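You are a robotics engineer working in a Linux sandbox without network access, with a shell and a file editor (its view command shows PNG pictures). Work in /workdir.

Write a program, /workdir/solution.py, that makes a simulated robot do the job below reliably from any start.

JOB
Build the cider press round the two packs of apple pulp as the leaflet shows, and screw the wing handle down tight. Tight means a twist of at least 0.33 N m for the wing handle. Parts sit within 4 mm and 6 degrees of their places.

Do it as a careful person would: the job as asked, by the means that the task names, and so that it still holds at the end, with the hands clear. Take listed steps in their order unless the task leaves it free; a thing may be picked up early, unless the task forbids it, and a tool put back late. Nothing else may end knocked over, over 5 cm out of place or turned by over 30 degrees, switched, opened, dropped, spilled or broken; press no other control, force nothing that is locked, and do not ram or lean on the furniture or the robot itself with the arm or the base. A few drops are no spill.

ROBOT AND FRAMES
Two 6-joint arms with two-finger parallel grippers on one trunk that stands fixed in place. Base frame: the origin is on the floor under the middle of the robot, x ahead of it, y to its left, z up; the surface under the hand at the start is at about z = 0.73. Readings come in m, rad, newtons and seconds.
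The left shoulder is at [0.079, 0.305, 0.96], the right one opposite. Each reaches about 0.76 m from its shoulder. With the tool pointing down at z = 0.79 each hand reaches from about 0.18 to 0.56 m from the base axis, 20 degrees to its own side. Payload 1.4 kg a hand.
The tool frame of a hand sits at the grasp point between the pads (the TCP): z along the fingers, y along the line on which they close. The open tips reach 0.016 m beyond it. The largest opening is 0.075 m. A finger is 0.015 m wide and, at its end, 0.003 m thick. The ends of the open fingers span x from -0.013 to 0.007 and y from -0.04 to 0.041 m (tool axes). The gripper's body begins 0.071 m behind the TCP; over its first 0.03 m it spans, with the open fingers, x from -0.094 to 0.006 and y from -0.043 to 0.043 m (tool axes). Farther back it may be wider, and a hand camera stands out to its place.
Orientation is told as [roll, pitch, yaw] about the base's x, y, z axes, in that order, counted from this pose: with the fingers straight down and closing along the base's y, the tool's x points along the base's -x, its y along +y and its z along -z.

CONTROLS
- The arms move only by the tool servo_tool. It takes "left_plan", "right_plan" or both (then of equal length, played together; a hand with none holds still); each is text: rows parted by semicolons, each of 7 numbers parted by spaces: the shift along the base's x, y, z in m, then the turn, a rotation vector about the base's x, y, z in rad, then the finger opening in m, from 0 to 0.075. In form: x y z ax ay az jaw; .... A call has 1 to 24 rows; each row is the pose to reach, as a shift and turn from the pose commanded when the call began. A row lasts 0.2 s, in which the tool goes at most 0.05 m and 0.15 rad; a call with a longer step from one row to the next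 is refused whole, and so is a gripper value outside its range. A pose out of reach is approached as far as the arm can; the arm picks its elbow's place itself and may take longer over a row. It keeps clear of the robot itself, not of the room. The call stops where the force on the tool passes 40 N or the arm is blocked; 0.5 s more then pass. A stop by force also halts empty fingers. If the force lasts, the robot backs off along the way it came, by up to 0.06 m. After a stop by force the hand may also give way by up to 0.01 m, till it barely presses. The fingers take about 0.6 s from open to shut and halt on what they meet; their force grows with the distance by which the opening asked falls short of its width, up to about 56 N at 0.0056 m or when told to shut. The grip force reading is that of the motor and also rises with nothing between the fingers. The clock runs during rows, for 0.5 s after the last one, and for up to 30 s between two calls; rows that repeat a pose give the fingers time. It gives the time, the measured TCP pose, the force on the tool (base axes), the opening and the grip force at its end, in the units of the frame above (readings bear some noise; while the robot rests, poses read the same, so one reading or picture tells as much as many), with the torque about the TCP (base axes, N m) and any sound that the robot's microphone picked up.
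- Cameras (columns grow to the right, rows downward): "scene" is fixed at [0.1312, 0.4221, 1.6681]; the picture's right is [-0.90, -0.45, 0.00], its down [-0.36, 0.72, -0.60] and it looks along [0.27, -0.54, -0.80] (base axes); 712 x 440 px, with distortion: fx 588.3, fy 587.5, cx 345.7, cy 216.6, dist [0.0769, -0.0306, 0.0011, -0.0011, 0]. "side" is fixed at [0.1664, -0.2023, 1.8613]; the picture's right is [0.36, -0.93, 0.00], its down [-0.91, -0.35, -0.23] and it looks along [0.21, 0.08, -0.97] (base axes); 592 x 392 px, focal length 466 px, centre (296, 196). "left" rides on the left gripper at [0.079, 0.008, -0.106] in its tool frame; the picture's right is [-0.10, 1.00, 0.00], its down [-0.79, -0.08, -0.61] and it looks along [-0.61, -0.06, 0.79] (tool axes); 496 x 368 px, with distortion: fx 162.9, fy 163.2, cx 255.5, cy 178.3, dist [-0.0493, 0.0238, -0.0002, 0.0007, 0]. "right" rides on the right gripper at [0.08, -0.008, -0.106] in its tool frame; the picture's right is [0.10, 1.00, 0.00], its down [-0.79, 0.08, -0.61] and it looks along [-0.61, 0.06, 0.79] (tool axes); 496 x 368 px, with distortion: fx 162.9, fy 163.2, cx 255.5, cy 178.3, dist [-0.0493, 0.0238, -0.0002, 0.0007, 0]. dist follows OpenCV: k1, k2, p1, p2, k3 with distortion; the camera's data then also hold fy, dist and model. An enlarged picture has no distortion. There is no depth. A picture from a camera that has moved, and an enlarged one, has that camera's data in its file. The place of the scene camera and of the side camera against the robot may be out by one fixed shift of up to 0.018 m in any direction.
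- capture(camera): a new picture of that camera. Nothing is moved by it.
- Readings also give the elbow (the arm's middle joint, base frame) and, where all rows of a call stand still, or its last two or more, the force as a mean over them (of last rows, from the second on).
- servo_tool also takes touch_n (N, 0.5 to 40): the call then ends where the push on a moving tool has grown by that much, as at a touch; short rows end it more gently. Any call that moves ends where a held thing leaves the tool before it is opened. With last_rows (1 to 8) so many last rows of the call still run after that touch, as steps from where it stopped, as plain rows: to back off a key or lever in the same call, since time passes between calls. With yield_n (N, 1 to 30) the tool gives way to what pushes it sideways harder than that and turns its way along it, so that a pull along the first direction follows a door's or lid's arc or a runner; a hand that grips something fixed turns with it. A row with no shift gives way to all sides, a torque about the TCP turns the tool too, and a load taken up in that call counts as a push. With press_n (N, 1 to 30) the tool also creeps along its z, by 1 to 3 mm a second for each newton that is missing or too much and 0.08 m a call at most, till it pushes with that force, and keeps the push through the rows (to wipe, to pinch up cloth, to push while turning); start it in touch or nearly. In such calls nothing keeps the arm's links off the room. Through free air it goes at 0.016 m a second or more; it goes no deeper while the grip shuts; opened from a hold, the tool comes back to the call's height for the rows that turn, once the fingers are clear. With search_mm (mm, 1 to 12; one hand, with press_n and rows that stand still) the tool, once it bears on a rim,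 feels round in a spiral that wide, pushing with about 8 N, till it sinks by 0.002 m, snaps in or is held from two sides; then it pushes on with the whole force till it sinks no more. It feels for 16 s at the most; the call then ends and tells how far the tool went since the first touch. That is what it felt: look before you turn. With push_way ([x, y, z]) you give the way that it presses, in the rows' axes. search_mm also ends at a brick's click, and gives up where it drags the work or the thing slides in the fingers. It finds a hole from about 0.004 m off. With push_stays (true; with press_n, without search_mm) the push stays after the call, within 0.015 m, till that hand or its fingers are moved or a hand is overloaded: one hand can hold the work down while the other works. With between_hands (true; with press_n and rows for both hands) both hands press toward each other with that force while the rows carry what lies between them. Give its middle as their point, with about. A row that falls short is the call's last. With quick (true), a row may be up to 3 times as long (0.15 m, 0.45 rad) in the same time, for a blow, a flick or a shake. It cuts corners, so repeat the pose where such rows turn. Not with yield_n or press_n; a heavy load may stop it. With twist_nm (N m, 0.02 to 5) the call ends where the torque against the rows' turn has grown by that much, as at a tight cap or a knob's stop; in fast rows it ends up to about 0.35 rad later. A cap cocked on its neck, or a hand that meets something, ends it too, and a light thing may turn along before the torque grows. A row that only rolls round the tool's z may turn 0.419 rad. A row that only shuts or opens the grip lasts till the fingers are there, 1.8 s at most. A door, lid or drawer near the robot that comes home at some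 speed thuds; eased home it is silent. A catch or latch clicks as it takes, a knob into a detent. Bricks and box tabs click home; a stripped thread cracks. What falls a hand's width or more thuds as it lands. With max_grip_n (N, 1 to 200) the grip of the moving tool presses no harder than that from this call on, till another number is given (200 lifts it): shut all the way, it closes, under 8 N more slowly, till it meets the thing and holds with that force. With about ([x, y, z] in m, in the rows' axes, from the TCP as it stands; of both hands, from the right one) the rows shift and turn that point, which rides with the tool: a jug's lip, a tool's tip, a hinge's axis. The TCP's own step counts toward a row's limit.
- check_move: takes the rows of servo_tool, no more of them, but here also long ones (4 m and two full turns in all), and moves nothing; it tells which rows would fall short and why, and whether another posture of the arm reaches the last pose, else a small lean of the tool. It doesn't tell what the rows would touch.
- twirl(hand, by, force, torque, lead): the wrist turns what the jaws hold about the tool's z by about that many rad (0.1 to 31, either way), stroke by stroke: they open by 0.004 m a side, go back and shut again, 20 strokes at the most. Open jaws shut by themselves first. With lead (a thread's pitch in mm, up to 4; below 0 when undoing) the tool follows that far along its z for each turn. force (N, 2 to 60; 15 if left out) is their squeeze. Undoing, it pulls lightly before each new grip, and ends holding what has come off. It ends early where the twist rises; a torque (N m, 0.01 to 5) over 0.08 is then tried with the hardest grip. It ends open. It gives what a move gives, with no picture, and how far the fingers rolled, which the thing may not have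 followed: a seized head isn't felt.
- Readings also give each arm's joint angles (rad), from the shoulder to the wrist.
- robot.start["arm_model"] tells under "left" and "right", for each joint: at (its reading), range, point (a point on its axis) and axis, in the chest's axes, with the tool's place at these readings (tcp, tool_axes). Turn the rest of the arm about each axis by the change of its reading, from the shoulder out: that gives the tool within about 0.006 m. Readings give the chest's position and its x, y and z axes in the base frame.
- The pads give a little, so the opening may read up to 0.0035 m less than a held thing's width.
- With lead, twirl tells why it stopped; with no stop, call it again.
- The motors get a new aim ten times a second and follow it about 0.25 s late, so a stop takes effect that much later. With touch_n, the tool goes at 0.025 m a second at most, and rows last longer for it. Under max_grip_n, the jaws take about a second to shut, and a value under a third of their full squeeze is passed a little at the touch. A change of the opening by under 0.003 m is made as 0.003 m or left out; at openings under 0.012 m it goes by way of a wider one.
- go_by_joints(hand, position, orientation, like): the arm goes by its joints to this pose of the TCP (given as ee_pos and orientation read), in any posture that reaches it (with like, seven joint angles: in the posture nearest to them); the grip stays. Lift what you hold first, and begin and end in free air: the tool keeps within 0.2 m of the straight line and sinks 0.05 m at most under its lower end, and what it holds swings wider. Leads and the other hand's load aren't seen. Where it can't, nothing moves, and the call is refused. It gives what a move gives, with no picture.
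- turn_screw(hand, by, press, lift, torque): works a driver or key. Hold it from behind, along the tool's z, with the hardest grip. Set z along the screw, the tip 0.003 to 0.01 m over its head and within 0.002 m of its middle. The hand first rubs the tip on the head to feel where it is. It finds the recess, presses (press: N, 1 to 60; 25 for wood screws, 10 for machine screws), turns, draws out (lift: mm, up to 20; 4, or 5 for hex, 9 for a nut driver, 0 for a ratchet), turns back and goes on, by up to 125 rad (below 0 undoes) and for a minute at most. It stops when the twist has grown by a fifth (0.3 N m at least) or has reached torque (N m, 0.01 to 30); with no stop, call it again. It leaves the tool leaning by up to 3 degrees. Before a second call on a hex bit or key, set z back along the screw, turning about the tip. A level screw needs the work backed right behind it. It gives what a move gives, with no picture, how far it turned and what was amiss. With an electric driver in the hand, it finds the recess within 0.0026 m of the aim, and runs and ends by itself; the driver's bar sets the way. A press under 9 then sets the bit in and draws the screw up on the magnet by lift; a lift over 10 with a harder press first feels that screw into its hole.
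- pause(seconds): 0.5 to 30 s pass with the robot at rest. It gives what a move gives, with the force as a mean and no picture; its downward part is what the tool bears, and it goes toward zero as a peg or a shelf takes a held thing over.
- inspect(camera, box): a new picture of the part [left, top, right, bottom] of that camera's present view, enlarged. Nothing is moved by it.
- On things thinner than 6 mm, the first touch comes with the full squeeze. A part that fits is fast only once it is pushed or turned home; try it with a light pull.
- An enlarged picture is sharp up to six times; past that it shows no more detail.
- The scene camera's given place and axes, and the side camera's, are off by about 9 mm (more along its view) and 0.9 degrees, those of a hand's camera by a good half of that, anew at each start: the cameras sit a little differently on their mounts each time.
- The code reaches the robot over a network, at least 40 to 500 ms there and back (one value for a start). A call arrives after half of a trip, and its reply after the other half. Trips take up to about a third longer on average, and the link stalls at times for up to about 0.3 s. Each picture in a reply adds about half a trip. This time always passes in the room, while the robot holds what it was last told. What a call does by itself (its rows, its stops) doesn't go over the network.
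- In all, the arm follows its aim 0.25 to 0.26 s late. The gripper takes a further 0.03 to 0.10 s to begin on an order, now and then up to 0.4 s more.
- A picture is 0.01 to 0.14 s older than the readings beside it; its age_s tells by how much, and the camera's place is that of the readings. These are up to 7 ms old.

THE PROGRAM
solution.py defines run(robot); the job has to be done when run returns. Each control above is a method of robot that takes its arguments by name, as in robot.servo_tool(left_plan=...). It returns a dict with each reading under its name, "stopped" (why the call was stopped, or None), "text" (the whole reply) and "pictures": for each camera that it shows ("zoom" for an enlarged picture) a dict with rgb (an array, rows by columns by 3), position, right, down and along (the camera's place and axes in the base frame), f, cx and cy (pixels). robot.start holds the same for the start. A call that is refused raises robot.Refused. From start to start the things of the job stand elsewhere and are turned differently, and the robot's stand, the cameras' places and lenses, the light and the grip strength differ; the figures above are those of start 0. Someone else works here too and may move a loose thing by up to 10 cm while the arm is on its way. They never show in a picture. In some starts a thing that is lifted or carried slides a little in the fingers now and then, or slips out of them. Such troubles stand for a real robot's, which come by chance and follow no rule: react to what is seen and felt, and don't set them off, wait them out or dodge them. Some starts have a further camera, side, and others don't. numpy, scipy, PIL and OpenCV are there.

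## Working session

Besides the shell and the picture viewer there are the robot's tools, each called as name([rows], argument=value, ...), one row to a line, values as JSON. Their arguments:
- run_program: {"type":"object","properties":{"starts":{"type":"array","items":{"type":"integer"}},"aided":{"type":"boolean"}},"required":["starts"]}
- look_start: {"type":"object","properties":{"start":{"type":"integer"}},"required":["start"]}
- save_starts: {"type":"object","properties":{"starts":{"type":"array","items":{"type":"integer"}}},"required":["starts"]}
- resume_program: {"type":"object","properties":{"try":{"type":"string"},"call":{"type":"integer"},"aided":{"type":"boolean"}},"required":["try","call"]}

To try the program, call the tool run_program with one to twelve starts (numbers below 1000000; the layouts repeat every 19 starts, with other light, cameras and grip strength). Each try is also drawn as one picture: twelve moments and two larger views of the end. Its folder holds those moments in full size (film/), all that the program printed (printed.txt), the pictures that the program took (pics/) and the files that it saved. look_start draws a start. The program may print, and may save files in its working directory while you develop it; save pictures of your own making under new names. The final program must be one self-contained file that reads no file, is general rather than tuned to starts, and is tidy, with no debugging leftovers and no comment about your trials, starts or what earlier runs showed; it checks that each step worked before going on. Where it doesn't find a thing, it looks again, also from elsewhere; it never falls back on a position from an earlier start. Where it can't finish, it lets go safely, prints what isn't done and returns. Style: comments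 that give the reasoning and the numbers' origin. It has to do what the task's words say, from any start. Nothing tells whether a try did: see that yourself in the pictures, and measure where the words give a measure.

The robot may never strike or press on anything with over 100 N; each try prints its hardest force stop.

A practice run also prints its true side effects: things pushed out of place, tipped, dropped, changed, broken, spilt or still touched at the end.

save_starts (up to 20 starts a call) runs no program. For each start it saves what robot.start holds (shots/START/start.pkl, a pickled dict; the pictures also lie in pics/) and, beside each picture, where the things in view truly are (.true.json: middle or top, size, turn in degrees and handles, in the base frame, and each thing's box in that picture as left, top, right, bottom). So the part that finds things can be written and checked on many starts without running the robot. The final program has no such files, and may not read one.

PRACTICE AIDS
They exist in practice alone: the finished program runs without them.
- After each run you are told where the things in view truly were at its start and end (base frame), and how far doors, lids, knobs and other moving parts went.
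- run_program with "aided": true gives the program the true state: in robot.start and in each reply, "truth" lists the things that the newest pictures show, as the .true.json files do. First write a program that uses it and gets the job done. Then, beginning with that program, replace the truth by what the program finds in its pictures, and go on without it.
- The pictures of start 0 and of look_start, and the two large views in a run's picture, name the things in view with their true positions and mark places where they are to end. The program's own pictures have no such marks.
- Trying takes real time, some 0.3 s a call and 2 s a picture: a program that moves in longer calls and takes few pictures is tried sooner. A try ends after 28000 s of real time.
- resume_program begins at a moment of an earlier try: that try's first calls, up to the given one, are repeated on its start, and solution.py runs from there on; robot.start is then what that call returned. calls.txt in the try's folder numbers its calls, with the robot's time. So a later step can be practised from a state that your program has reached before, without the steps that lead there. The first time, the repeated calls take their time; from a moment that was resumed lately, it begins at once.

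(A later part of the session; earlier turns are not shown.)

```bash
cd /workdir && cat src/f_belief.py src/g_arm.py src/h_sight.py
```

```text
# -------------------------------------------------------------------- belief
class Belief:
    """One Kalman filter over the errors of everything whose pose matters.

    Cameras, arms and things all enrol here. A picture tells how a thing lies
    against a camera; the filter shares the surprise out among them, so the arms
    and cameras get calibrated by the same looks that find the parts.
    """

    def __init__(self):
        self.cov = np.zeros((0, 0))
        self.members = []

    def enrol(self, member, spread):
        start = len(self.cov)
        self.cov = block_diag(self.cov, np.diag(np.square(spread)))
        self.members.append(member)
        return slice(start, len(self.cov))

    def retire(self, member):
        keep = np.r_[:member.slot.start, member.slot.stop:len(self.cov)]
        self.cov, size = self.cov[np.ix_(keep, keep)], len(self.cov) - len(keep)
        place = self.members.index(member)
        del self.members[place]
        for later in self.members[place:]:
            later.slot = slice(later.slot.start - size, later.slot.stop - size)

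    @contextlib.contextmanager
    def trial(self):
        """Whatever is taken in meanwhile is forgotten again."""
        cov, members, states = self.cov.copy(), list(self.members), [dict(vars(member)) for member in self.members]
        yield
        self.cov, self.members = cov, members
        for member, state in zip(members, states):
            vars(member).update(state)

    def relation(self, frame, other):
        """How the twist of `frame` against `other` (None: the base), in its own axes, hangs on the errors."""
        return adjoint(inv(frame.T)) @ (frame.jacobian() - (other.jacobian() if other else 0))

    def spread(self, frame, other):
        H = self.relation(frame, other)
        return H @ self.cov @ H.T

    def fuse(self, frame, other, seen, info, pull=np.zeros(6)):
        """Take in that `frame` lies at `seen` in `other`; info and pull are the fit's curvature and slope."""
        applied = np.zeros(len(self.cov))
        for _ in range(3):
            H = self.relation(frame, other)
            miss = twist_of(inv(frame.T) @ (other.T if other else np.eye(4)) @ seen)
            PH = self.cov @ H.T
            gain = PH @ np.linalg.inv(np.eye(6) + info @ H @ PH)
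            errors = gain @ (info @ (miss + H @ applied) + pull)
            for member in self.members:
                member.correct((errors - applied)[member.slot])
            applied = errors
        self.cov -= gain @ info @ PH.T
        self.cov = (self.cov + self.cov.T) / 2


class Frame:
    """A pose in a parent frame (None: the base), with an uncertain twist in its own axes."""

    def __init__(self, belief, parent, local, spread):
        self.belief, self.parent, self.local = belief, parent, local
        self.slot = belief.enrol(self, spread)

    @property
    def T(self):
        return self.parent.T @ self.local if self.parent else self.local

    def jacobian(self):
        J = self.parent.jacobian() if self.parent else np.zeros((6, len(self.belief.cov)))
        J[:, self.slot] += adjoint(self.T)
        return J

    def correct(self, errors):
        self.local = nudged(self.local, errors)

    def attach(self, parent):
        """From now on ride with `parent`."""
        H, cov = self.belief.relation(self, parent), self.belief.cov
        self.local = inv(parent.T) @ self.T if parent else self.T
        self.parent = parent
        cov[self.slot] = H @ cov
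        cov[:, self.slot] = cov @ H.T

    def relabel(self, turn):
        """Count the frame as turned in a way that leaves the thing looking the same."""
        A, cov = adjoint(inv(turn)), self.belief.cov
        self.local = self.local @ turn
        cov[self.slot] = A @ cov[self.slot]
        cov[:, self.slot] = cov[:, self.slot] @ A.T

    def loosen(self, spread, axes=None):
        """Allow for an unseen shift and turn along and about `axes` (its own if None)."""
        A = np.eye(6) if axes is None else adjoint(inv(self.T) @ axes)
        self.belief.cov[self.slot, self.slot] += A @ np.diag(np.square(spread)) @ A.T

    def reset(self, parent, local, spread, axes=None):
        """Forget what was known, and start anew."""
        self.parent, self.local = parent, local
        self.belief.cov[self.slot] = self.belief.cov[:, self.slot] = 0
        self.loosen(spread, axes)


def spread6(shift, turn):
    """Six spreads from one or three for the shift (mm) and for the turn (degrees)."""
    return np.r_[np.ones(3) * shift / 1000, np.ones(3) * turn * DEG]


# ---------------------------------------------------------------------- arms
class Trouble(Exception):
    """A step did not go as planned."""


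def room(bodies, obstacles, cap=0.012):
    """For each pose of the moving bodies, the least gap to the obstacles, up to `cap`."""
    boxes = np.array([apply(T, shape.corners) for shape, T in obstacles])
    lows, highs = boxes.min(1), boxes.max(1)
    gaps = np.full(len(bodies[0][1]), cap)
    for shape, poses in bodies:
        extra = MARGINS.get(shape, 0.0)
        box = apply(poses, shape.corners)
        near = ((box.min(1)[:, None] < highs + cap + extra) & (box.max(1)[:, None] > lows - cap - extra)).all(2)
        for k in np.nonzero(near.any(0))[0]:
            rows = np.nonzero(near[:, k] & (gaps > 0))[0]
            if len(rows):
                gaps[rows] = np.minimum(gaps[rows], clearance(shape, poses[rows], *obstacles[k], cap + extra) - extra)
    return gaps


class Arm:
    """One arm: where its tool truly is, and moves to true poses.

    The true joint angles are the read ones plus fixed offsets (the task gives 2
    to 6 degrees at the tool) plus a sag in proportion to the weight's lever about
    each joint; the swivel, which no weight bears on, lags by its backlash instead.
    The whole arm also stands a little shifted and tilted. What is left
    is play, a twist of the tool that fades as it moves. The read angles in turn
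    trail the aim as springs do, and by their friction.
    """

    PLAY = spread6(0.9, 0.17)
    GIVE = 1 / np.array([80, 80, 80, 11, 10, 10])    # rad per N m, from how far the joints trail under a known weight
    HAND_WEIGHT, HAND_CENTRE, BACKLASH = 9.0, np.array([-0.028, 0, -0.1]), 0.002

    def __init__(self, robot, belief, hand):
        self.robot, self.belief, self.hand = robot, belief, hand
        # Offsets, sags, play and stand; means and spreads are from fitting this model to pictures of the pan.
        self.errors = np.r_[np.zeros(6), self.BACKLASH, 0.03, 0.01, 0.05, 0.11, 0.1, np.zeros(12)]
        offsets, sags = [0.012, 0.015, 0.015, 0.065, 0.04, 0.04], [0.0006, 0.015, 0.025, 0.04, 0.04, 0.07]
        self.trim, self.swivel = np.zeros(6), 0.0
        self.slot = belief.enrol(self, np.r_[offsets, sags, self.PLAY, spread6(4, [0.3, 0.7, 0.05])])
        self.foot = pose(None, [SWIVEL_X, SIDE[hand] * SWIVEL_Y, SHOULDER_Z])
        self.reading = self.held = None
        self.load = 0.0, np.zeros(3)    # the weight that the tool bears, and its centre
        self.read(robot.start)
        self.aim, self.jaw = self.reading, 0.075
        # At the start the TCP is only millimetres off its reading, so the shift all but cancels the offsets there.
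        mix = np.eye(24)
        mix[18:21, :6] = -(adjoint(pose(None, -self.T[:3, 3])) @ joint_twists(hand, self.q))[:3]
        belief.cov[self.slot, self.slot] = mix @ belief.cov[self.slot, self.slot] @ mix.T

    def read(self, reply, aims=()):
        self.angles = joints_of(self.hand, reply[self.hand + "_joint angles"])
        turn = Rotation.from_euler("xyz", reply[self.hand + "_orientation"]).as_matrix()
        # The pose and the joint angles are read with separate noise, so their mean is better than either.
        reading = blend(pose(turn @ TOOL_DOWN, reply[self.hand + "_ee_pos"]), fk(self.hand, self.angles), 0.4)
        self.opening = reply[self.hand + "_finger_gap"]
        self.force, self.torque = (np.array(reply[self.hand + key]) for key in ("_wrist_force", "_wrist_torque"))
        if self.reading is not None:
            shift, turn = gap(self.reading, reading)
            keep = math.exp(-norm(shift) / 0.08 - norm(turn) / 0.4 - 0.06 * (norm(shift) > 0.00025))
            play, cov = slice(self.slot.start + 12, self.slot.start + 18), self.belief.cov
            self.errors[12:18] *= keep
            cov[play] *= keep
            cov[:, play] *= keep
            cov[play, play] += np.diag(self.PLAY ** 2) * (1 - keep ** 2)
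        self.reading = reading
        self.swing(ik(self.hand, np.array([*aims, reading]))[0][:, 0])
        self.levers = self.levers_at(self.angles)
        self.residue = inv(fk(self.hand, self.angles)) @ reading
        self.correct(0)

    def swing(self, angles):
        """Follow the swivel's outer side through the motor's angles; it only moves once the backlash is taken up."""
        for angle in [*angles[np.abs(angles - angles[-1]) > 0.015], angles[-1]]:
            self.swivel = np.clip(self.swivel, angle - self.BACKLASH, angle + self.BACKLASH)
        self.slack = (self.swivel - angles[-1]) / self.BACKLASH

    def torques(self, q, force, point, twist=np.zeros(3)):
        """The joint torques with which `point` (tool frame) exerts a force and a twist (base axes)."""
        return joint_twists(self.hand, q).T @ np.r_[force, np.cross(apply(fk(self.hand, q), point), force) + twist]

    def levers_at(self, q):
        weight, centre = self.load
        levers = self.torques(q, -UP, self.HAND_CENTRE) + self.torques(q, -UP * weight / self.HAND_WEIGHT, centre)
        return np.r_[self.slack, levers[1:]]

    def correct(self, errors):
        self.errors = self.errors + errors
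        self.q = self.angles + self.errors[:6] + self.errors[6:12] * self.levers
        self.stand = nudged(self.foot, self.errors[18:]) @ inv(self.foot)
        self.T = nudged(self.tool_at(self.q) @ self.residue, self.errors[12:18])

    def jacobian(self):
        J, twists = np.zeros((6, len(self.belief.cov))), adjoint(self.stand) @ joint_twists(self.hand, self.q)
        J[:, self.slot] = np.c_[twists, twists * self.levers, adjoint(self.T), adjoint(self.stand @ self.foot)]
        return J

    def tool_at(self, q):
        return self.stand @ fk(self.hand, q)

    def solve(self, T):
        """The true joint angles for true tool poses, and their reserve."""
        return ik(self.hand, inv(self.stand) @ T, self.q - self.angles)

    def bodies(self, q=None, opening=None, tool=None):
        """Shapes and poses of the fingers, palm, camera and limbs, now or at other joint angles."""
        frames = self.stand @ links(self.hand, self.q if q is None else q)
        if tool is None:
            tool = self.T if q is None else frames[..., 6, :, :]
        return (hand_bodies(tool, self.opening if opening is None else opening)
                + [(shape, frames[..., joint, :, :]) for joint, shape in LIMBS])

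    def room(self, q, opening, obstacles, cap, load=None):
        """For each posture, the least gap to the obstacles and to the arm's own root; `load` is a shape and its grip."""
        bodies = self.bodies(q, np.broadcast_to(opening, len(q)))
        carried = [(load[0], bodies[2][1] @ load[1])] if load else []
        gaps = room(bodies + carried, obstacles, cap)
        for shape, poses in bodies[:4] + carried:
            for own in ((SHOULDER, self.stand @ links(self.hand, q)[:, 0]), bodies[4]):
                gaps = np.minimum(gaps, clearance(shape, poses, *own, cap))
        return gaps

    def command(self, q):
        """The joint aims that, but for friction, hold the load at the true angles q."""
        read = q - self.errors[:6] - self.errors[6:12] * self.levers_at(q - (self.q - self.angles))
        return read + self.GIVE * self.torques(q, UP * self.load[0], self.load[1])

    def aim_for(self, T, force=np.zeros(3), point=np.zeros(3), twist=np.zeros(3)):
        """The aim that has the tool at the true pose T, pushing with `force` at `point` and twisting."""
        q = self.solve(T)[0]
        return fk(self.hand, self.command(q) + self.trim + self.GIVE * self.torques(q, force, point, twist))

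    def retrim(self):
        """In free air, put down to friction whatever the tool now trails its aim."""
        self.trim = np.clip(ik(self.hand, self.aim)[0] - self.command(self.solve(self.T)[0]), -0.025, 0.025)

    def run(self, aims):
        """Command a row for each of `aims`; returns why it stopped, or None."""
        for k in range(0, len(aims), 24):
            rows = [np.r_[np.concatenate(gap(self.aim, T)), self.jaw] for T in aims[k:k + 24]]
            plan = "; ".join(" ".join(f"{value:.5f}" for value in row) for row in rows)
            reply = self.robot.servo_tool(**{self.hand + "_plan": plan})
            self.read(reply, [] if reply["stopped"] else aims[k:k + 24])
            stopped = reply["stopped"] or ("out of reach" if f"{self.hand} hand out of reach" in reply["text"] else None)
            self.aim = self.reading if stopped else aims[k:k + 24][-1]
            if stopped:
                return stopped
        return None

    def paced(self, aims, pace):
        """Rows from the present aim through `aims`, of at most `pace` m and 4 rad a metre of it, easing in and out."""
        aims = [self.aim, *aims]
        steps = [max(norm(d) / pace, norm(w) / min(0.14, 4 * pace + 0.02), 1e-6)
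                 for d, w in map(gap, aims, aims[1:])]
        marks = np.r_[0, np.cumsum(steps)]
        n = math.ceil(marks[-1] + (1.0 if marks[-1] > 1 else 0))
        speed = np.ones(n)
        speed[[0, -1]] = 0.5 if n > 2 else 1
        rows = []
        for mark in np.cumsum(speed) / speed.sum() * marks[-1]:
            k = min(np.searchsorted(marks, mark) - 1, len(steps) - 1)
            rows.append(blend(aims[k], aims[k + 1], (mark - marks[k]) / steps[k]))
        return rows

    def move(self, aims, pace):
        # The wrist still creeps for some tenths of a second, which would spoil the next picture.
        stopped = self.run(self.paced(aims, pace) + [aims[-1]] * 2)
        if stopped:
            raise Trouble(f"the {self.hand} arm was stopped: {stopped}")

    def follow(self, path, haste):
        """Go through true joint angles in free air; the less the haste, the less it cuts corners."""
        self.trim = np.zeros(6)
        self.move([fk(self.hand, self.command(q)) for q in path], haste * (0.03 if self.held else 0.042))

    def line(self, T, pace=0.015):
        """Go straight to the true pose T."""
        shift, turn = gap(self.T, T)
        n = 1 + int(norm(shift) / 0.03 + norm(turn) / 0.2)
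        self.move([self.aim_for(blend(self.T, T, (k + 1) / n)) for k in range(n)], pace)

    def settle(self, T, within=0.0012, point=np.zeros(3), tries=4):
        """Go straight to T in free air, and on till `point` (tool frame) is `within` of its place."""
        for _ in range(tries):
            self.retrim()
            if norm(apply(self.T, point) - apply(T, point)) < within and norm(gap(self.T, T)[1]) < 8 * within:
                break
            self.line(T)
        if norm(apply(self.T, point) - apply(T, point)) > 0.005:
            raise Trouble(f"something holds the {self.hand} hand back")

    def fingers(self, opening):
        self.jaw = min(0.075, max(0.0, opening))
        self.run([self.aim] * 2)

    def release(self):
        """Count the hand as empty."""
        if self.held:
            self.held.attach(None)
        self.held, self.load = None, (0.0, np.zeros(3))


# --------------------------------------------------------------------- sight
class Camera(Frame):
    """A camera, fixed or on an arm. The task gives 9 mm and 0.9 degrees for the former, half for the latter."""

    def __init__(self, belief, name, picture, arm=None):
        self.name, self.lens = name, View(picture)
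        if arm:
            super().__init__(belief, arm, inv(arm.reading) @ self.lens.given, spread6(4, 0.6))
        else:
            super().__init__(belief, None, self.lens.given, spread6([10, 10, 14], 0.9))

    def box_round(self, pts):
        """The part of the picture that holds the points, enlarged six times at the most; None if out of view."""
        pts = apply(inv(self.T), pts)
        px = self.lens.project(pts[pts[:, 2] > 0.02])
        size = np.array([self.lens.width, self.lens.height], float)
        if not self.lens.inside(px).any():
            return None
        low, high = np.clip(px.min(0), 0, size), np.clip(px.max(0), 0, size)
        half = size / 2 * min(1, max(1 / 6, 1.12 * ((high - low) / size).max()))
        middle = np.clip((low + high) / 2, half, size - half)
        return [int(round(v)) for v in np.r_[middle - half, middle + half]]


class Shot(Frame):
    """A picture with the place that its camera had, which later findings still refine."""

    def __init__(self, camera, picture, robot_then):
        super().__init__(camera.belief, camera, np.eye(4), np.zeros(6))
        self.attach(None)
        self.name, self.view, self.robot_then = camera.name, View(picture), robot_then


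def softened(info, X, middle):
    """What is left of a fit's information, as a factor. Lens and model leave about 0.1 mm and 0.05 degrees however
    many edges agree; and a size that is out by half a percent puts the thing that much farther off or nearer."""
    ray = np.r_[middle - inv(X)[:3, 3], np.zeros(3)]
    return np.linalg.inv(np.eye(6) + info @ (np.diag(spread6(0.1, 0.05) ** 2) + 0.005 ** 2 * np.outer(ray, ray)))


class Outline:
    """The edge samples of a shape at pose X (camera frame) that neither it nor `screens` hide."""

    def __init__(self, lens, shape, X, screens=(), most=500):
        self.lens = lens
        points, tangents, stretch, sharp = shape.outline(inv(X)[:3, 3])
        pick = np.linspace(0, len(points) - 1, min(len(points), 2 * most)).astype(int)
        self.points, self.tangents = points[pick], tangents[pick]
        ends = apply(X, sharp[pick])
        ranges = np.linalg.norm(ends, axis=1)
        px, _, length = self.place(X)
        keep = lens.inside(px) & (ends[:, 2] > 0.02) & (length * ranges > 0.25 * lens.focal[0])
        for k, (screen, T) in enumerate([(shape, X), *screens]):
            if keep.any():
                rays = (ends[keep] / ranges[keep, None]) @ T[:3, :3]
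                keep[keep] = screen.depth(inv(T)[:3, 3], rays, 0.0006) > ranges[keep] - (0.003 if k else 0.0012)
        self.points, self.tangents = self.points[keep], self.tangents[keep]
        self.count = int(keep.sum())
        self.scale = lens.focal[0] / np.maximum(ends[keep, 2], 0.02)
        _, index, members = np.unique(stretch[pick][keep], return_inverse=True, return_counts=True)
        # A stretch of edge counts as one measurement, and a short one as less.
        self.share = 1 / np.maximum(members[index], 4)

    def place(self, X):
        """Pixels and normals of the samples at pose X, and how many pixels a metre along the edge makes."""
        px = self.lens.project(apply(X, self.points))
        along = (self.lens.project(apply(X, self.points + 1e-4 * self.tangents)) - px) / 1e-4
        length = np.linalg.norm(along, axis=1) + 1e-9
        return px, along[:, ::-1] * [-1, 1] / length[:, None], length

    def motion(self, X):
        """How the pixels move with a twist of the shape: [sample, 2, 6]."""
        px = self.lens.project(apply(X, self.points))
        moved = np.array([nudged(X, 1e-6 * twist) for twist in np.eye(6)])
        return np.moveaxis(self.lens.project(apply(moved, self.points)) - px, 0, 2) / 1e-6

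    def error(self, rough):
        """Spread (px) of a stretch about the model, for a shape that is true to `rough` m."""
        return np.hypot(0.45, rough * self.scale)

    def promise(self, X, rough):
        """The information on the pose that a picture is likely to give, if half of the edges show."""
        J = np.einsum("nij,ni->nj", self.motion(X), self.place(X)[1])
        info = J.T @ (J * (0.5 * self.share / self.error(rough) ** 2)[:, None])
        return softened(info, X, self.points.mean(0)) @ info


class Fit:
    """The pose of an outline that suits a picture best, from a start and held by a prior at X0."""

    def __init__(self, view, outline, X0, prior, rough, start, gates):
        firmness, error = np.linalg.inv(prior), outline.error(rough)
        X = nudged(X0, start)
        for gate in (*gates, 0, 0):
            gate = np.hypot(gate, np.hypot(0.9, error))
            px, normals, _ = outline.place(X)
            offsets, strengths = view.edges_near(px, normals, int(2.5 * gate.max() + 1))
            strengths = strengths * np.exp(-0.5 * (offsets / gate[:, None]) ** 2)
            best = np.arange(outline.count), strengths.argmax(1)
            miss, match = offsets[best], strengths[best]
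            J = np.einsum("nij,ni->nj", outline.motion(X), normals)
            weights = match * outline.share / (gate ** 2 - 0.9 ** 2)
            self.pose, self.info, self.pull = X, J.T @ (J * weights[:, None]), J.T @ (weights * miss)
            away = twist_of(inv(X0) @ X)
            X = nudged(X, np.linalg.solve(self.info + firmness, self.pull - firmness @ away))
        soften = softened(self.info, X, outline.points.mean(0))
        self.info, self.pull, self.stretches = soften @ self.info, soften @ self.pull, outline.share.sum()
        self.quality = float(match @ outline.share / self.stretches)
        self.surprise = float(away @ firmness @ away)
        self.merit = 3 * self.quality * min(self.stretches, 40) - self.surprise / 2


def match(view, outline, X0, prior, rough):
    """Fit an outline to a picture; where the prior leaves it more than a few pixels, try many starts."""
    px, normals, _ = outline.place(X0)
    motion = outline.motion(X0)
    across = np.einsum("nij,ni->nj", motion, normals)
    reach = math.sqrt(np.einsum("ni,ij,nj->n", across, prior, across).mean())
    fits = [Fit(view, outline, X0, prior, rough, np.zeros(6), [min(reach, 5), min(reach / 2, 2)])]
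    if reach > 2:
        rng = np.random.default_rng(1)
        root = np.linalg.cholesky(prior)
        few = rng.permutation(outline.count)[:160]
        draws = 1.3 * rng.normal(size=(int(min(4000, 300 * reach)), 6))
        blur = min(8, 2 + int(reach / 4))
        while True:
            moved = px[few] + np.einsum("nij,hj->hni", motion[few] @ root, draws)
            scores = view.edge_score(moved, normals[few], blur).mean(1) - 0.002 * (draws ** 2).sum(1)
            draws = draws[np.argsort(-scores)[:25]]
            if blur <= 1:
                break
            draws = np.vstack([draws, np.repeat(draws, 30, 0) + rng.normal(size=(750, 6)) * min(0.5, blur / reach)])
            blur = int(blur / 1.5)
        tried = [np.zeros(6)]
        for twist in draws @ root.T:
            if len(tried) < 5 and all(np.abs(across @ (twist - other)).mean() > 1.5 for other in tried):
                tried.append(twist)
                fits.append(Fit(view, outline, X0, prior, rough, twist, [3, 2, 1]))
    return max(fits, key=lambda fit: fit.merit)
```

```bash
cd /workdir && cat src/i_cell.py src/j_route.py
```

```text
# ------------------------------------------------------------- the workplace
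class Thing(Frame):
    def __init__(self, belief, kind, parent, local, spread):
        super().__init__(belief, parent, local, spread)
        self.kind, self.fitted = kind, False

    @property
    def shape(self):
        return self.kind.shape

    @property
    def name(self):
        return self.kind.name

    @property
    def middle(self):
        return apply(self.T, self.shape.middle)


class Cell:
    """The robot, its cameras and the things before it, as far as they are known."""

    def __init__(self, robot):
        self.robot, self.belief, self.kinds = robot, Belief(), part_kinds()
        self.arms = {hand: Arm(robot, self.belief, hand) for hand in SIDE}
        self.cameras = {name: Camera(self.belief, name, picture, self.arms.get(name))
                        for name, picture in robot.start["pictures"].items()}
        self.things, self.pan = [], None
        # The table, and the plate and post of the robot's own stand.
        self.fixtures = [(box_shape(0.17, 1.2, -1.2, 1.2, 0.6, TABLE_Z, step=0.5), np.eye(4)),
                         (box_shape(-0.2, 0.168, -0.428, 0.428, 0.8, 0.883, step=0.02), np.eye(4)),
                         (box_shape(-0.17, -0.07, -0.05, 0.05, 0.875, 1.7, step=0.03), np.eye(4))]

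    def add(self, kind, parent, local, spread):
        self.things.append(Thing(self.belief, self.kinds[kind], parent, local, spread))
        return self.things[-1]

    def forget(self, thing):
        self.things.remove(thing)
        self.belief.retire(thing)

    def other(self, arm):
        return next(a for a in self.arms.values() if a is not arm)

    def boards(self):
        return [t for t in self.things if t.name in ("board", "rack", "full rack")]

    def front(self):
        """The table begins at about this x: 50 to 70 mm before the boards."""
        return min((apply(t.T, t.shape.corners)[:, 0].min() for t in self.boards()), default=0.24) - 0.06

    def screens(self, camera, but=None):
        """All that may hide something from a camera or in a shot, in its frame."""
        bodies = [(t.shape, t.T) for t in self.things if t is not but and not isinstance(t.parent, Arm)]
        bodies += camera.robot_then if isinstance(camera, Shot) else self.robot_before(camera)
        to_camera = inv(camera.T)
        return [(shape, to_camera @ T) for shape, T, *owner in bodies + self.fixtures[1:3] if owner != [but]]

    def robot_before(self, camera):
        """The arms and what they hold, but for the camera's own housing."""
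        bodies = [(arm.held.shape, arm.held.T, arm.held) for arm in self.arms.values() if arm.held]
        for arm in self.arms.values():
            bodies += [body for body in arm.bodies() if not (arm is camera.parent and body[0] is STALK)]
        return bodies

    def hidden(self, camera, pts):
        """Which of the points the arms hide from a camera, or hid in a shot."""
        rays = pts - camera.T[:3, 3]
        ranges = np.linalg.norm(rays, axis=1)
        bodies = camera.robot_then if isinstance(camera, Shot) else self.robot_before(camera)
        depths = [shape.depth(apply(inv(T), camera.T[:3, 3]), rays / ranges[:, None] @ T[:3, :3]) for shape, T, *_ in bodies]
        return np.min(depths, 0) < ranges

    def shoot(self, camera, pts=None):
        """Take a picture, enlarged round the points if there are any; None if they are out of view."""
        if pts is None:
            reply = self.robot.capture(camera=camera.name)
        elif box := camera.box_round(pts):
            reply = self.robot.inspect(camera=camera.name, box=box)
        else:
            return None
        return Shot(camera, next(iter(reply["pictures"].values())), self.robot_before(camera))

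    def try_fit(self, shot, thing):
        """Fit a thing to a shot; None if too little of it would be in view."""
        X, screens = inv(shot.T) @ thing.T, self.screens(shot, thing)
        outline = Outline(shot.view, thing.shape, X, screens)
        if outline.share.sum() < 3:
            return None
        prior = self.belief.spread(thing, shot) + np.diag(spread6(0.3, 0.1) ** 2)
        fit = match(shot.view, outline, X, prior, thing.kind.rough)
        if np.abs(apply(fit.pose, thing.shape.corners) - apply(X, thing.shape.corners)).max() > 0.006:
            # So far from where it was expected, other edges of it are in view.
            outline = Outline(shot.view, thing.shape, fit.pose, screens)
            if outline.share.sum() >= 3:
                fit = Fit(shot.view, outline, X, prior, thing.kind.rough, twist_of(inv(X) @ fit.pose), [3, 2, 1])
        fit.good = fit.quality > (0.5 if thing.name == "pan" else 0.4) and fit.surprise < 40
        return fit

    def track(self, shot, thing):
        """Fit a thing to a shot, and take the result in if it is good."""
        fit = self.try_fit(shot, thing)
        if fit and fit.good:
            self.belief.fuse(thing, shot, fit.pose, fit.info, fit.pull)
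        return fit

    def reconcile(self, thing, shots):
        """Track a thing in all the shots, beginning with the one whose fit the others bear out best; returns the fits."""
        def fits(order):
            return [fit for shot in order if (fit := self.track(shot, thing))]

        def merit(order):
            with self.belief.trial():
                return sum(fit.merit for fit in fits(order))

        return fits(max((shots[k:] + shots[:k] for k in range(len(shots))), key=merit, default=[]))

    @contextlib.contextmanager
    def all_views(self, pts, marks):
        """Shots of the points from every camera, each with the `marks` tracked in it."""
        shots = [shot for camera in self.cameras.values() if (shot := self.shoot(camera, pts))]
        for shot, mark in itertools.product(shots, marks):
            self.track(shot, mark)
        yield shots
        for shot in shots:
            self.belief.retire(shot)

    def choose_turn(self, thing, shots, turns):
        """Turn a thing about its z by the one of `turns` (degrees) in which it suits the shots best."""
        def merit(T):
            thing.local = T
            return sum(fit.merit for shot in shots if (fit := self.try_fit(shot, thing)))

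        thing.local = max([thing.local @ pose(rz(a * DEG)) for a in turns], key=merit)

    def look(self, camera, things, pts=None):
        """Take a picture round `pts` (or round the things) and track the things in turn."""
        shot = self.shoot(camera, np.vstack([apply(t.T, t.shape.points) for t in things]) if pts is None else pts)
        if shot is None:
            return {}
        fits = {thing: self.track(shot, thing) for thing in things}
        self.belief.retire(shot)
        return {thing: fit for thing, fit in fits.items() if fit}

    def measure(self, thing, base, point, enough):
        """Look from the cameras that tell most, till `point` of a thing is known against `base` to `enough` (m).

        Returns the fits of the thing.
        """
        near = apply(base.T, base.shape.points) if isinstance(base, Thing) else np.zeros((0, 3))
        near = near[np.linalg.norm(near - apply(thing.T, point), axis=1) < 0.07]
        pts = np.vstack([apply(thing.T, thing.shape.points), near])
        things = [t for t in (base, thing) if isinstance(t, Thing)]
        cameras, fits = list(self.cameras.values()), []

        def doubt(cov):
            H = adjoint(pose(None, -point)) @ self.belief.relation(thing, base)
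            spread = H @ cov @ H.T
            return math.sqrt(np.trace(spread[:3, :3]) + 0.025 ** 2 * np.trace(spread[3:, 3:]))

        def promise(camera):
            box, cov = camera.box_round(pts), self.belief.cov
            for t in things if box else ():
                X = inv(camera.T) @ t.T
                outline = Outline(camera.lens.enlarged(box), t.shape, X, self.screens(camera, t), 150)
                if outline.share.sum() >= 3:
                    H, info = self.belief.relation(t, camera), outline.promise(X, t.kind.rough)
                    PH = cov @ H.T
                    cov = cov - PH @ np.linalg.solve(np.eye(6) + info @ H @ PH, info) @ PH.T
            return doubt(cov)

        while cameras and len(fits) < 3:
            now, outlook = doubt(self.belief.cov), [promise(camera) for camera in cameras]
            # A fit to the wrong edges may pass as good, but hardly twice, and never as very good.
            sure = sum(1 + (fit.quality > 0.55) for fit in fits if fit.good) >= 2
            if sure and (now < enough or min(outlook) > 0.88 * now):
                break
            fit = self.look(cameras.pop(int(np.argmin(outlook))), things, pts).get(thing)
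            fits += [fit] if fit else []
        return fits

    def find_fingers(self, arm):
        """A hand's camera sits some millimetres off its given place: measure that on the fingers."""
        camera, jaws = self.cameras[arm.hand], finger_shape([1, -1], arm.opening)
        shot = self.shoot(camera, apply(arm.T, jaws.edges[jaws.edges[:, 14] < 2, :3]))
        self.belief.retire(shot)
        X = inv(camera.T) @ arm.T
        prior = self.belief.spread(arm, camera) + np.diag(spread6(0.3, 0.1) ** 2)
        fit = match(shot.view, Outline(shot.view, jaws, X), X, prior, 0.0004)
        if fit.quality > 0.45:
            self.belief.fuse(arm, camera, fit.pose, fit.info, fit.pull)
        return fit.quality > 0.45

    def obstacles(self, arm=None, skip=()):
        """What `arm` must keep clear of; with no arm, all that stays where it is."""
        bodies = [(t.shape, t.T) for t in self.things if t not in skip and not isinstance(t.parent, Arm)]
        if arm:
            other = self.other(arm)
            bodies += other.bodies() + ([(other.held.shape, other.held.T)] if other.held else [])
        return bodies + self.fixtures
# ------------------------------------------------------------ moving the arms
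LEVERS = np.array([0.5, 0.5, 0.4, 0.28, 0.22, 0.14])    # how far the hand moves, at most, for a rad of each joint


def route(cell, arm, goal, margin=0.014):
    """A path of joint angles to `goal` that keeps `margin` from everything, or what its ends allow; None if none is found.

    It is the shortest way over a roadmap whose legs are only checked when they are wanted.
    """
    obstacles, rng = cell.obstacles(arm), np.random.default_rng(2)

    def gaps(q):
        return arm.room(q, arm.opening, obstacles, margin + 0.001, arm.held and (arm.held.shape, arm.held.local))

    def length(i, j):
        return norm((nodes[i] - nodes[j]) * LEVERS)

    def clear(i, j):
        s = np.linspace(0, 1, 2 + int(length(i, j) / 0.008))
        need = np.full(len(s), margin)
        for end, k, away in ((0, i, s), (1, j, 1 - s)):
            if k == end:
                need = np.minimum(need, end_gaps[end] - 0.0015 + 4 * margin * away * length(i, j))
        q = nodes[i] + np.outer(s, nodes[j] - nodes[i])
        return all((gaps(q[k::3]) >= need[k::3]).all() for k in range(min(3, len(s))))

    nodes = [arm.q, goal]
    end_gaps, checked = gaps(np.array(nodes)), {}
    lifted = np.array([shifted(arm.tool_at(q), shift) for q in nodes for shift in
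                       [(-back, 0, up) for up in (0.02, 0.05, 0.085, 0.125) for back in (0, 0.04)]])
    q, reserve = arm.solve(lifted)
    nodes += list(q[reserve > 0.02])
    for scatter in (0.0, 0.15, 0.3, 0.5, 0.5):
        if scatter:
            pairs = np.array(nodes)[rng.integers(len(nodes), size=(2, 60))]
            q = pairs[0] + rng.random((60, 1)) * (pairs[1] - pairs[0]) + scatter * rng.normal(size=(60, 6))
            q = q[arm.solve(arm.tool_at(q))[1] > 0.1]
            q = q[np.abs(arm.solve(arm.tool_at(q))[0] - q).max(1) < 1e-6]
            nodes += list(q[gaps(q) >= margin][:20]) if len(q) else []
        for _ in range(80):
            queue, reached, path = [(0.0, [0])], set(), None
            while queue and path is None:
                cost, way = heapq.heappop(queue)
                if way[-1] == 1:
                    path = way
                elif way[-1] not in reached:
                    reached.add(way[-1])
                    for k in set(range(len(nodes))) - reached:
                        if checked.get((way[-1], k), True):
                            heapq.heappush(queue, (cost + length(way[-1], k) + 0.01, way + [k]))
            if path is None:
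                break
            for leg in zip(path, path[1:]):
                if leg not in checked:
                    checked[leg] = clear(*leg)
                if not checked[leg]:
                    break
            else:
                return [nodes[i] + s * (nodes[j] - nodes[i]) for i, j in zip(path, path[1:])
                        for s in np.linspace(0, 1, 2 + int(length(i, j) / 0.02))[1:]]
    return None


def travel(cell, arm, T):
    """Take the tool to the pose T, round whatever is in the way."""
    q, reserve = arm.solve(T)
    for margin in (0.014, 0.008, 0.004) if reserve > 0 else ():
        if path := route(cell, arm, q, margin):
            return arm.follow(path, margin / 0.014)
    raise Trouble(f"no free way for the {arm.hand} arm")


def good_postures(arm, merit):
    """Joint angles with the hand well over the table, best first by merit(q, frames); drawn at random and refined."""
    rng = np.random.default_rng(3)
    low, high = np.array([-1.3, -1.0, -1.0, -2.0, -1.15, -1.8]), np.array([1.3, 1.4, 1.2, -0.2, 1.15, 1.8])
    q, kept, merits = rng.uniform(low, high, (20000, 6)), np.zeros((0, 6)), np.zeros(0)
    for scatter in (0.2, 0.1, 0):
        frames = arm.stand @ links(arm.hand, q)
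        back, reserve = arm.solve(frames[:, 6])
        up = (frames[:, 6, 2, 3] > TABLE_Z + 0.13) & (frames[:, 6, 0, 3] > 0.1)
        up &= (reserve > 0.12) & (np.abs(back - q).max(1) < 1e-6)
        kept, merits = np.vstack([kept, q[up]]), np.r_[merits, merit(q[up], frames[up])]
        best = np.argsort(-merits)[:1500]
        kept, merits = kept[best], merits[best]
        q = np.clip(np.repeat(kept[:150], 20, 0) + scatter * rng.normal(size=(3000, 6)), low, high)
    return kept


def take_posture(cell, arm, postures, shun=()):
    """Go to the first of the postures that has room, also from the bodies in `shun`, and a way to it."""
    margins = itertools.chain((0.014, 0.014, 0.008), itertools.repeat(0.004, 12))
    for batch in np.array_split(postures, 30):
        roomy = arm.room(batch, 0.075, cell.obstacles(arm) + list(shun), 0.035) >= 0.035
        for q, margin in zip(batch[roomy][:2], margins):
            if path := route(cell, arm, q, margin):
                return arm.follow(path, margin / 0.014)
    raise Trouble(f"no free place for the {arm.hand} arm")


def sight(camera, frames, pts):
    """For each posture, how finely a hand's camera sees level ground at the points (0: not at all), and its places."""
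    eyes = frames[:, 6] @ camera.local
    rays = pts - eyes[:, None, :3, 3]
    in_tool, ranges = rays @ frames[:, 6, :3, :3], np.linalg.norm(rays, axis=2)
    # As the camera sees them, the fingers begin 30 degrees off the tool's z.
    free = camera.lens.inside(camera.lens.project(rays @ eyes[:, :3, :3]), 8) & (-in_tool[..., 0] < 0.55 * in_tool[..., 2])
    steep = np.maximum(-rays[..., 2] / ranges, 0)
    near = max(0.18, 0.6 * norm(np.ptp(pts, axis=0)))
    return free * np.sqrt(steep * near / np.maximum(ranges, near)), eyes[:, :3, 3]


def shadow(cell, frames, pts):
    """For each posture, the share of the fixed cameras' rays to the points that the arm cuts."""
    joints = frames[..., :3, 3][:, [1, 2, 3, 5, 6]]
    knots = np.concatenate([joints, (joints[:, 1:] + joints[:, :-1]) / 2], 1)
    cut = []
    for eye in [camera.T[:3, 3] for camera in cell.cameras.values() if camera.parent is None]:
        rays = (pts - eye) / np.linalg.norm(pts - eye, axis=1, keepdims=True)
        aside = ((knots - eye) ** 2).sum(2)[..., None] - ((knots - eye) @ rays.T) ** 2
        cut.append((aside.min(1) < 0.08 ** 2).mean(1))
    return np.mean(cut, 0)


def vantage(cell, arm, pts, before):
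    """Take a hand's camera to where it sees the points well, in another way than in the postures `before`."""
    def merit(q, frames):
        seen, eyes = sight(cell.cameras[arm.hand], frames, pts)
        merits = seen.mean(1) * (seen > 0).mean(1)
        for old in [arm.q] + before[-6:]:
            eye = (arm.tool_at(old) @ cell.cameras[arm.hand].local)[:3, 3]
            merits *= 1 - np.exp(-((eyes - eye) ** 2).sum(1) / 0.16 ** 2 - ((q - old) ** 2).sum(1) / 3.0 ** 2)
        return merits

    take_posture(cell, arm, good_postures(arm, merit))
    before.append(arm.q)


def park(cell, arm, pts, shun=()):
    """Get an arm out of the way of the work at the points and of the fixed cameras, with its own camera on them."""
    middle = pts.mean(0)

    def merit(q, frames):
        hand = frames[:, 5:, :3, 3]
        away = np.linalg.norm((hand - middle)[..., :2], axis=2).min(1)
        aside = (SIDE[arm.hand] * (hand[..., 1] - middle[1])).min(1)
        near = np.maximum(0.3 - away, 0) + np.maximum(0.25 - aside, 0)
        return sight(cell.cameras[arm.hand], frames, pts)[0].mean(1) - 2 * shadow(cell, frames, pts) - 10 * near

    take_posture(cell, arm, good_postures(arm, merit), shun)
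```

```bash
cd /workdir && cat src/l_plan.py
```

```text
# ------------------------------------------------------------------ planning
STRETCH = 0.25    # rad of reserve; with less, the arm is so nearly stretched that it pushes hard for a small error


class Seat:
    """Where a part belongs, as a pose in the pan's frame.

    `entry` is the height over that pose at which the part meets what guides it,
    and `drops` are the heights from which it may be let go.
    """

    def __init__(self, name, z, entry, drops, yaw=0.0, out=0.0):
        self.name, self.entry, self.drops = name, entry, drops
        self.local = pose(rz(yaw), rz(yaw) @ [out, 0, z])
        # It arrives over its place, and a little farther out if it has to stand beside something.
        self.aside = 0.012 * self.local[:3, 0] * (name in ("pack", "stave", "plate"))
        self.rise = 0.014 + (SPINDLE_TOP - z if name == "hoop" else entry)


def leaflet_steps():
    """The seats of the leaflet's steps 2 to 8. Heights follow from stacking the parts on the pan's floor."""
    walls, hoop, plates = SLOT_TOP - PAN_FLOOR, PAN_FLOOR + STAVE[2] - HOOP_LIP, PAN_FLOOR + PACK_H
    block = plates + PLATE_H
    collar = block + BLOCK_H
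    return [[Seat("pack", PAN_FLOOR, walls, [0.001, 0.005], a) for a in (0, math.pi)],
            [Seat("stave", PAN_FLOOR, walls, [0.001, 0.005, 0.009], (k + 0.5) * math.pi / 4, SLOT_R) for k in range(8)],
            [Seat("hoop", hoop, HOOP_LIP, [0.001, 0.005])],
            [Seat("plate", plates, hoop + HOOP_H - plates, [0.001, 0.006, 0.012], a) for a in (0, math.pi)],
            [Seat("block", block, SPINDLE_TOP - block, [0.001, 0.008, 0.016])],
            [Seat("collar", collar, SPINDLE_TOP - collar, [0.001, 0.008, 0.016])],
            [Seat("wing", SPINDLE_TOP - 0.005, 0.005, [0.0])]]


def tightness(gaps):
    """The cost of passing that close to something; the hands are known to about a millimetre."""
    return np.where(gaps > 0.001, 2 * (1 - gaps / 0.008) ** 2, np.inf)


class Station:
    """A place where a part is taken or left, and what each arm's grips cost there.

    The part has the pose `local` in `base` (None: the base frame), or any of its
    `turns` from there. It comes and goes by way of the shift `lift`, and may be
    let go from the heights `drops`. At first only the arm's reach is reckoned
    with; `examine` then tells what the obstacles leave.
    """

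    def __init__(self, thing, base, local, obstacles, lift, drops=(0.0,), tolls=0.0, turns=None, seat=None):
        self.thing, self.base, self.local, self.seat = thing, base, local, seat
        self.obstacles, self.lift, self.drops = obstacles, lift, drops
        self.turns = thing.kind.turns if turns is None else turns
        self.tolls = np.broadcast_to(tolls, len(self.turns))
        self.tools, self.widths, self.tables, self.ways = thing.kind.tools, thing.kind.widths, {}, {}

    def as_held(self, arm):
        """The call of an arm that has the part in its fingers already; None if that grip won't do here."""
        station = copy.copy(self)
        station.tools, station.widths = inv(self.thing.local)[None], np.array([arm.opening + 0.001])
        station.tables, station.ways = {}, {}
        station.examine(arm)
        return Call(station, arm, 0) if np.isfinite(station.costs(arm)[0]) else None

    @property
    def T(self):
        return self.base.T @ self.local if self.base else self.local

    def table(self, arm):
        """The costs [turn, grip]."""
        if arm not in self.tables:
            tools = (self.T @ self.turns)[:, None] @ self.tools
            reserve = np.minimum(arm.solve(tools)[1], arm.solve(shifted(tools, self.lift))[1])
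            reserve[tools[..., 2, 2] > 0.3] = 0
            costs = 2 * np.maximum(1 - reserve / 0.35, 0) ** 2 + self.tolls[:, None]
            self.tables[arm] = np.where(reserve > 0.05, costs, np.inf)
        return self.tables[arm]

    def costs(self, arm):
        # The obstacles are likely to add something.
        return self.table(arm).min(0) + 0.4 * (arm not in self.ways)

    def examine(self, arm):
        """Find for each grip the best opening, height of release and way off, and what they cost."""
        table = self.table(arm)
        turn, grip = np.nonzero(np.isfinite(table))
        tools, widths = self.T @ self.turns[turn] @ self.tools[grip], self.widths[grip]

        def cost_of(rows, shifts, openings, part_stays=True):
            costs, parts = np.zeros(len(rows)), self.T @ self.turns[turn[rows]]
            for shift in shifts:
                q, reserve = arm.solve(shifted(tools[rows], shift))
                costs[reserve < 0.03] = np.inf
                if (left := np.isfinite(costs)).any():
                    gaps = arm.room(q[left], openings[left], self.obstacles, 0.008)
                    for shape, poses in hand_bodies(arm.tool_at(q[left]), openings[left]) * part_stays:
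                        gaps = np.minimum(gaps, clearance(shape, poses, self.thing.shape, parts[left], 0.008))
                    costs[left] = np.maximum(costs[left], tightness(gaps))
            return costs

        best, drop, opening = np.full(len(grip), np.inf), np.zeros(len(grip)), widths.copy()
        rows = np.arange(len(grip))
        rows = rows[np.isfinite(cost_of(rows, [self.drops[-1] * UP], widths + 0.007))]
        for height, (spare, extra) in itertools.product(self.drops, ((0.022, 0), (0.013, 0.1), (0.007, 0.2))):
            todo = rows[best[rows] > extra + 60 * height]
            wide = np.minimum(widths[todo] + spare, 0.075)
            costs = cost_of(todo, [height * UP], wide) + extra + 60 * height
            better = costs < best[todo]
            best[todo[better]], drop[todo[better]], opening[todo[better]] = costs[better], height, wide[better]
        best[rows] += 0.5 * cost_of(rows, [self.lift[2] * UP / 2, self.lift], widths[rows], False)
        # Open fingers come and go along themselves, or from above.
        passage, off = np.full(len(grip), np.inf), np.zeros((len(grip), 3))
        for extra, way in ((0, -0.05 * tools[:, :3, 2]), (0.15, np.tile(0.045 * UP, (len(grip), 1)))):
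            todo = np.nonzero(np.isfinite(best) & (passage > extra))[0]
            low = drop[todo, None] * UP
            costs = 0.5 * cost_of(todo, [low + s * way[todo] for s in (0.25, 0.55, 1)], opening[todo]) + extra
            better = todo[costs < passage[todo]]
            passage[todo], off[better] = np.minimum(costs, passage[todo]), way[better]
        table[turn, grip] += best + passage
        self.ways[arm] = {key: way for key, *way in zip(zip(turn, grip), drop, opening, off)}


def screwed(T, axis, angles):
    """The pose or poses T, turned down the thread round the point `axis` by each of the angles."""
    return np.array([shifted(turned(np.eye(4), -a * UP, axis), -PITCH * a / (2 * math.pi) * UP) @ T for a in angles])


class Thread(Station):
    """A place of the wing handle on the spindle; a grip is the better the farther the arm can follow it round."""

    def table(self, arm):
        if arm not in self.tables:
            table, tools = super().table(arm), (self.T @ self.turns)[:, None] @ self.tools
            free = arm.solve(screwed(tools, self.T[:3, 3], np.arange(0, 91, 15) * DEG))[1] > STRETCH
            table += np.tensordot([3, 2, 1, 0.5, 0.4, 0.2, 0.2], 1 - np.cumprod(free, 0), 1)
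        return self.tables[arm]


class Call:
    """An arm's call at a station with one of the part's grips."""

    def __init__(self, station, arm, grip):
        turn = station.table(arm)[:, grip].argmin()
        self.station, self.arm, self.turn = station, arm, station.turns[turn]
        self.grip, self.width, self.cost = station.tools[grip], station.widths[grip], station.costs(arm)[grip]
        self.drop, self.opening, self.off = station.ways[arm][turn, grip]

    @property
    def T(self):
        """The part's pose."""
        return self.station.T @ self.turn

    def tool(self, shift):
        """The tool's pose with the part, as it is held, at `shift` from its place."""
        return shifted(self.T, shift) @ inv(self.station.thing.local)

    def height(self):
        return self.station.thing.middle[2] - apply(self.T, self.station.thing.shape.middle)[2]

    def postures(self):
        """The arm's postures at the station, lifted from it, and clear of it."""
        return self.arm.solve(shifted(self.T @ self.grip, [np.zeros(3), self.station.lift, self.off, self.off + 0.05 * UP]))[0]


def lift_of(thing):
    return UP * (0.04 if thing.name == "stave" else 0.025)


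def source(cell, thing):
    """The station at which a thing now is."""
    return Station(thing, thing, np.eye(4), cell.obstacles(skip=[thing]), lift_of(thing))


def goal(cell, thing, seat, obstacles, leeway=False):
    lift = seat.rise * UP + cell.pan.T[:3, :3] @ seat.aside
    turns, tolls = None, 0.0
    if seat.name == "wing":
        return Thread(thing, cell.pan, seat.local, obstacles, lift, seat.drops, tolls, cell.kinds["collar"].turns, seat)
    if seat.name == "pack" and leeway:
        # The play round a pack allows a small turn and lean, which bring the wrist 2 cm nearer.
        leans = [(0, 0), (0, 3.5), (0, -3.5), (2, 3.5), (2, -3.5)]
        turns = np.array([turned(np.eye(4), [0, -lean * DEG, yaw * DEG], [0.025, 0, 0.06]) for lean, yaw in leans])
        tolls = [0, 1, 1, 1.5, 1.5]
    return Station(thing, cell.pan, seat.local, obstacles, lift, seat.drops, tolls, turns, seat)


def level_places(cell, kind, up, span):
    """Poses, each with its base, in which a part rests wholly on a board, or on the table between the boards."""
    shape, rest, places = kind.shape, resting(kind.shape, up), []
    corners = np.vstack([apply(board.T, board.shape.corners)[:, :2] for board in cell.boards()])
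    spots = level_grid((cell.front(), corners[:, 1].min()), corners.max(0), 0.015).reshape(-1, 2)
    for yaw in np.arange(0, span, 30):
        T = shifted(pose(rz(yaw * DEG)) @ rest, np.c_[spots, np.full(len(spots), TABLE_Z)])
        feet = apply(T, shape.points[apply(rest, shape.points)[:, 2] < 0.004])
        beyond = [(np.abs(apply(inv(board.T), feet))[..., :2] - board.shape.high[:2]).max(2) for board in cell.boards()]
        places.append((cell.pan, T[(np.min(beyond, (0, 2)) > 0.01) & (feet[..., 0].min(1) > cell.front() + 0.025)]))
        for board, out in zip(cell.boards(), beyond):
            # The wide hoop stands firmly even with a part of it over the edge.
            on = shifted(T[out.max(1) < (0.03 if kind.name == "hoop" else -0.003)], (board.T[2, 3] + BOARD - TABLE_Z) * UP)
            places.append((board, on[clearance(shape, shifted(on, 0.012 * UP), board.shape, board.T, 0.01) >= 0.01]))
    return places


def rests(cell, thing, obstacles, up=None):
    """Stations at which a part may be stood up, a stave in the rack's grooves, or left with its direction `up` upward."""
    upright = up is None
    turns, drops = (thing.kind.turns, [0.001]) if upright else (np.eye(4)[None], [0.002, 0.01, 0.025])
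    if grooved := upright and thing.name == "stave":
        rack = next(t for t in cell.boards() if t.name == "rack")
        places = [(rack, shifted(rack.T, [rack.T[:3, :3] @ [x, y, BOARD] for y in (-0.055, -0.02, 0.02, 0.055)])) for x in GROOVES]
    else:
        places = level_places(cell, thing.kind, UP if upright else up, 360 / len(turns))
    ground = [t.shape for t in cell.boards()] + [cell.fixtures[0][0]]
    stations, loose = [], [(shape, T) for shape, T in obstacles if shape not in ground]
    for base, poses in places:
        gaps = room([(thing.shape, poses)], loose, 0.03) if len(poses) else np.zeros(0)
        # The roomiest ones, some way apart.
        while len(gaps) and gaps.max() > 0.01:
            T = poses[gaps.argmax()]
            stations.append(Station(thing, base, inv(base.T) @ T, obstacles, lift_of(thing), drops, 1.2, turns))
            gaps[np.linalg.norm(poses[:, :3, 3] - T[:3, 3], axis=1) < (0.02 if grooved else 0.06)] = 0
    return stations


def cheapest(arms, starts, between, ends, stops):
    """The cheapest way from one of `starts` to one of `ends`, by up to `stops` of the stations `between`.

    Returns its cost and its legs (station, station, arm, grip).
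    """
    grips = starts[0].thing.kind.costs
    reached, best = [(0.0, [], station) for station in starts], (np.inf, [])
    for _ in range(stops + 1):
        onward = {}
        for arm in arms:
            leaving = np.array([cost + station.costs(arm) for cost, _, station in reached])
            first, held = leaving.argmin(0), leaving.min(0) + grips
            for station in between + ends:
                costs = held + station.costs(arm)
                grip = costs.argmin()
                if costs[grip] < onward.get(station, (np.inf,))[0]:
                    _, legs, before = reached[first[grip]]
                    onward[station] = costs[grip], legs + [(before, station, arm, grip)]
        best = min([best] + [onward[end] for end in ends if end in onward], key=lambda way: way[0])
        if not (reached := [(*onward[station], station) for station in between if station in onward]):
            break
    return best


def best_way(cell, things, seat):
    """The cost and the legs of the best way to bring one of the things to a seat."""
    arms, best = list(cell.arms.values()), (np.inf, [])
    # Unless it is settled which of them goes, each stays in the way.
    obstacles = cell.obstacles(skip=things * (len(things) == 1))
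    starts = [source(cell, thing) for thing in things]
    for stops in (0, 2):
        ends = [goal(cell, things[0], seat, obstacles, leeway=stops > 0)]
        between = rests(cell, things[0], obstacles) if stops else []
        for _ in range(60):
            cost, legs = cheapest(arms, starts, between, ends, stops)
            unsure = [(station, arm) for *stations, arm, _ in legs for station in stations if arm not in station.ways]
            if not unsure:
                best = cost, legs
                break
            station, arm = min(unsure, key=lambda one: one[0] in between)
            station.examine(arm)
        # Setting down costs more than this.
        if best[0] < 3.5:
            break
    return best


def plan(cell, things, seat):
    """The next leg, as two calls, on the way of one of the things to a seat."""
    _, legs = best_way(cell, things, seat)
    if not legs and len(things) > 1:
        _, legs = min((best_way(cell, [thing], seat) for thing in things), key=lambda way: way[0])
    if not legs:
        raise Trouble(f"no grip will bring a {seat.name} to its place")
    first, second, arm, grip = legs[0]
    second.thing = first.thing
    return Call(first, arm, grip), Call(second, arm, grip)


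def stave_order(cell, seats):
    """The last stave must go where there is room between all the others, and so on backward."""
    stave = next(t for t in cell.things if t.name == "stave" and not t.fitted)
    order, left = [], list(seats)
    while left:
        costs = []
        for seat in left:
            others = [(stave.shape, cell.pan.T @ other.local) for other in left if other is not seat]
            station = goal(cell, stave, seat, cell.obstacles() + others)
            for arm in cell.arms.values():
                station.examine(arm)
            costs.append(min((station.costs(arm) + stave.kind.costs).min() for arm in cell.arms.values()))
        easy = [left[k] for k in np.argsort(costs) if costs[k] <= min(costs) + 0.5]
        order, left = easy[::-1] + order, [seat for seat in left if seat not in easy]
    return order
```

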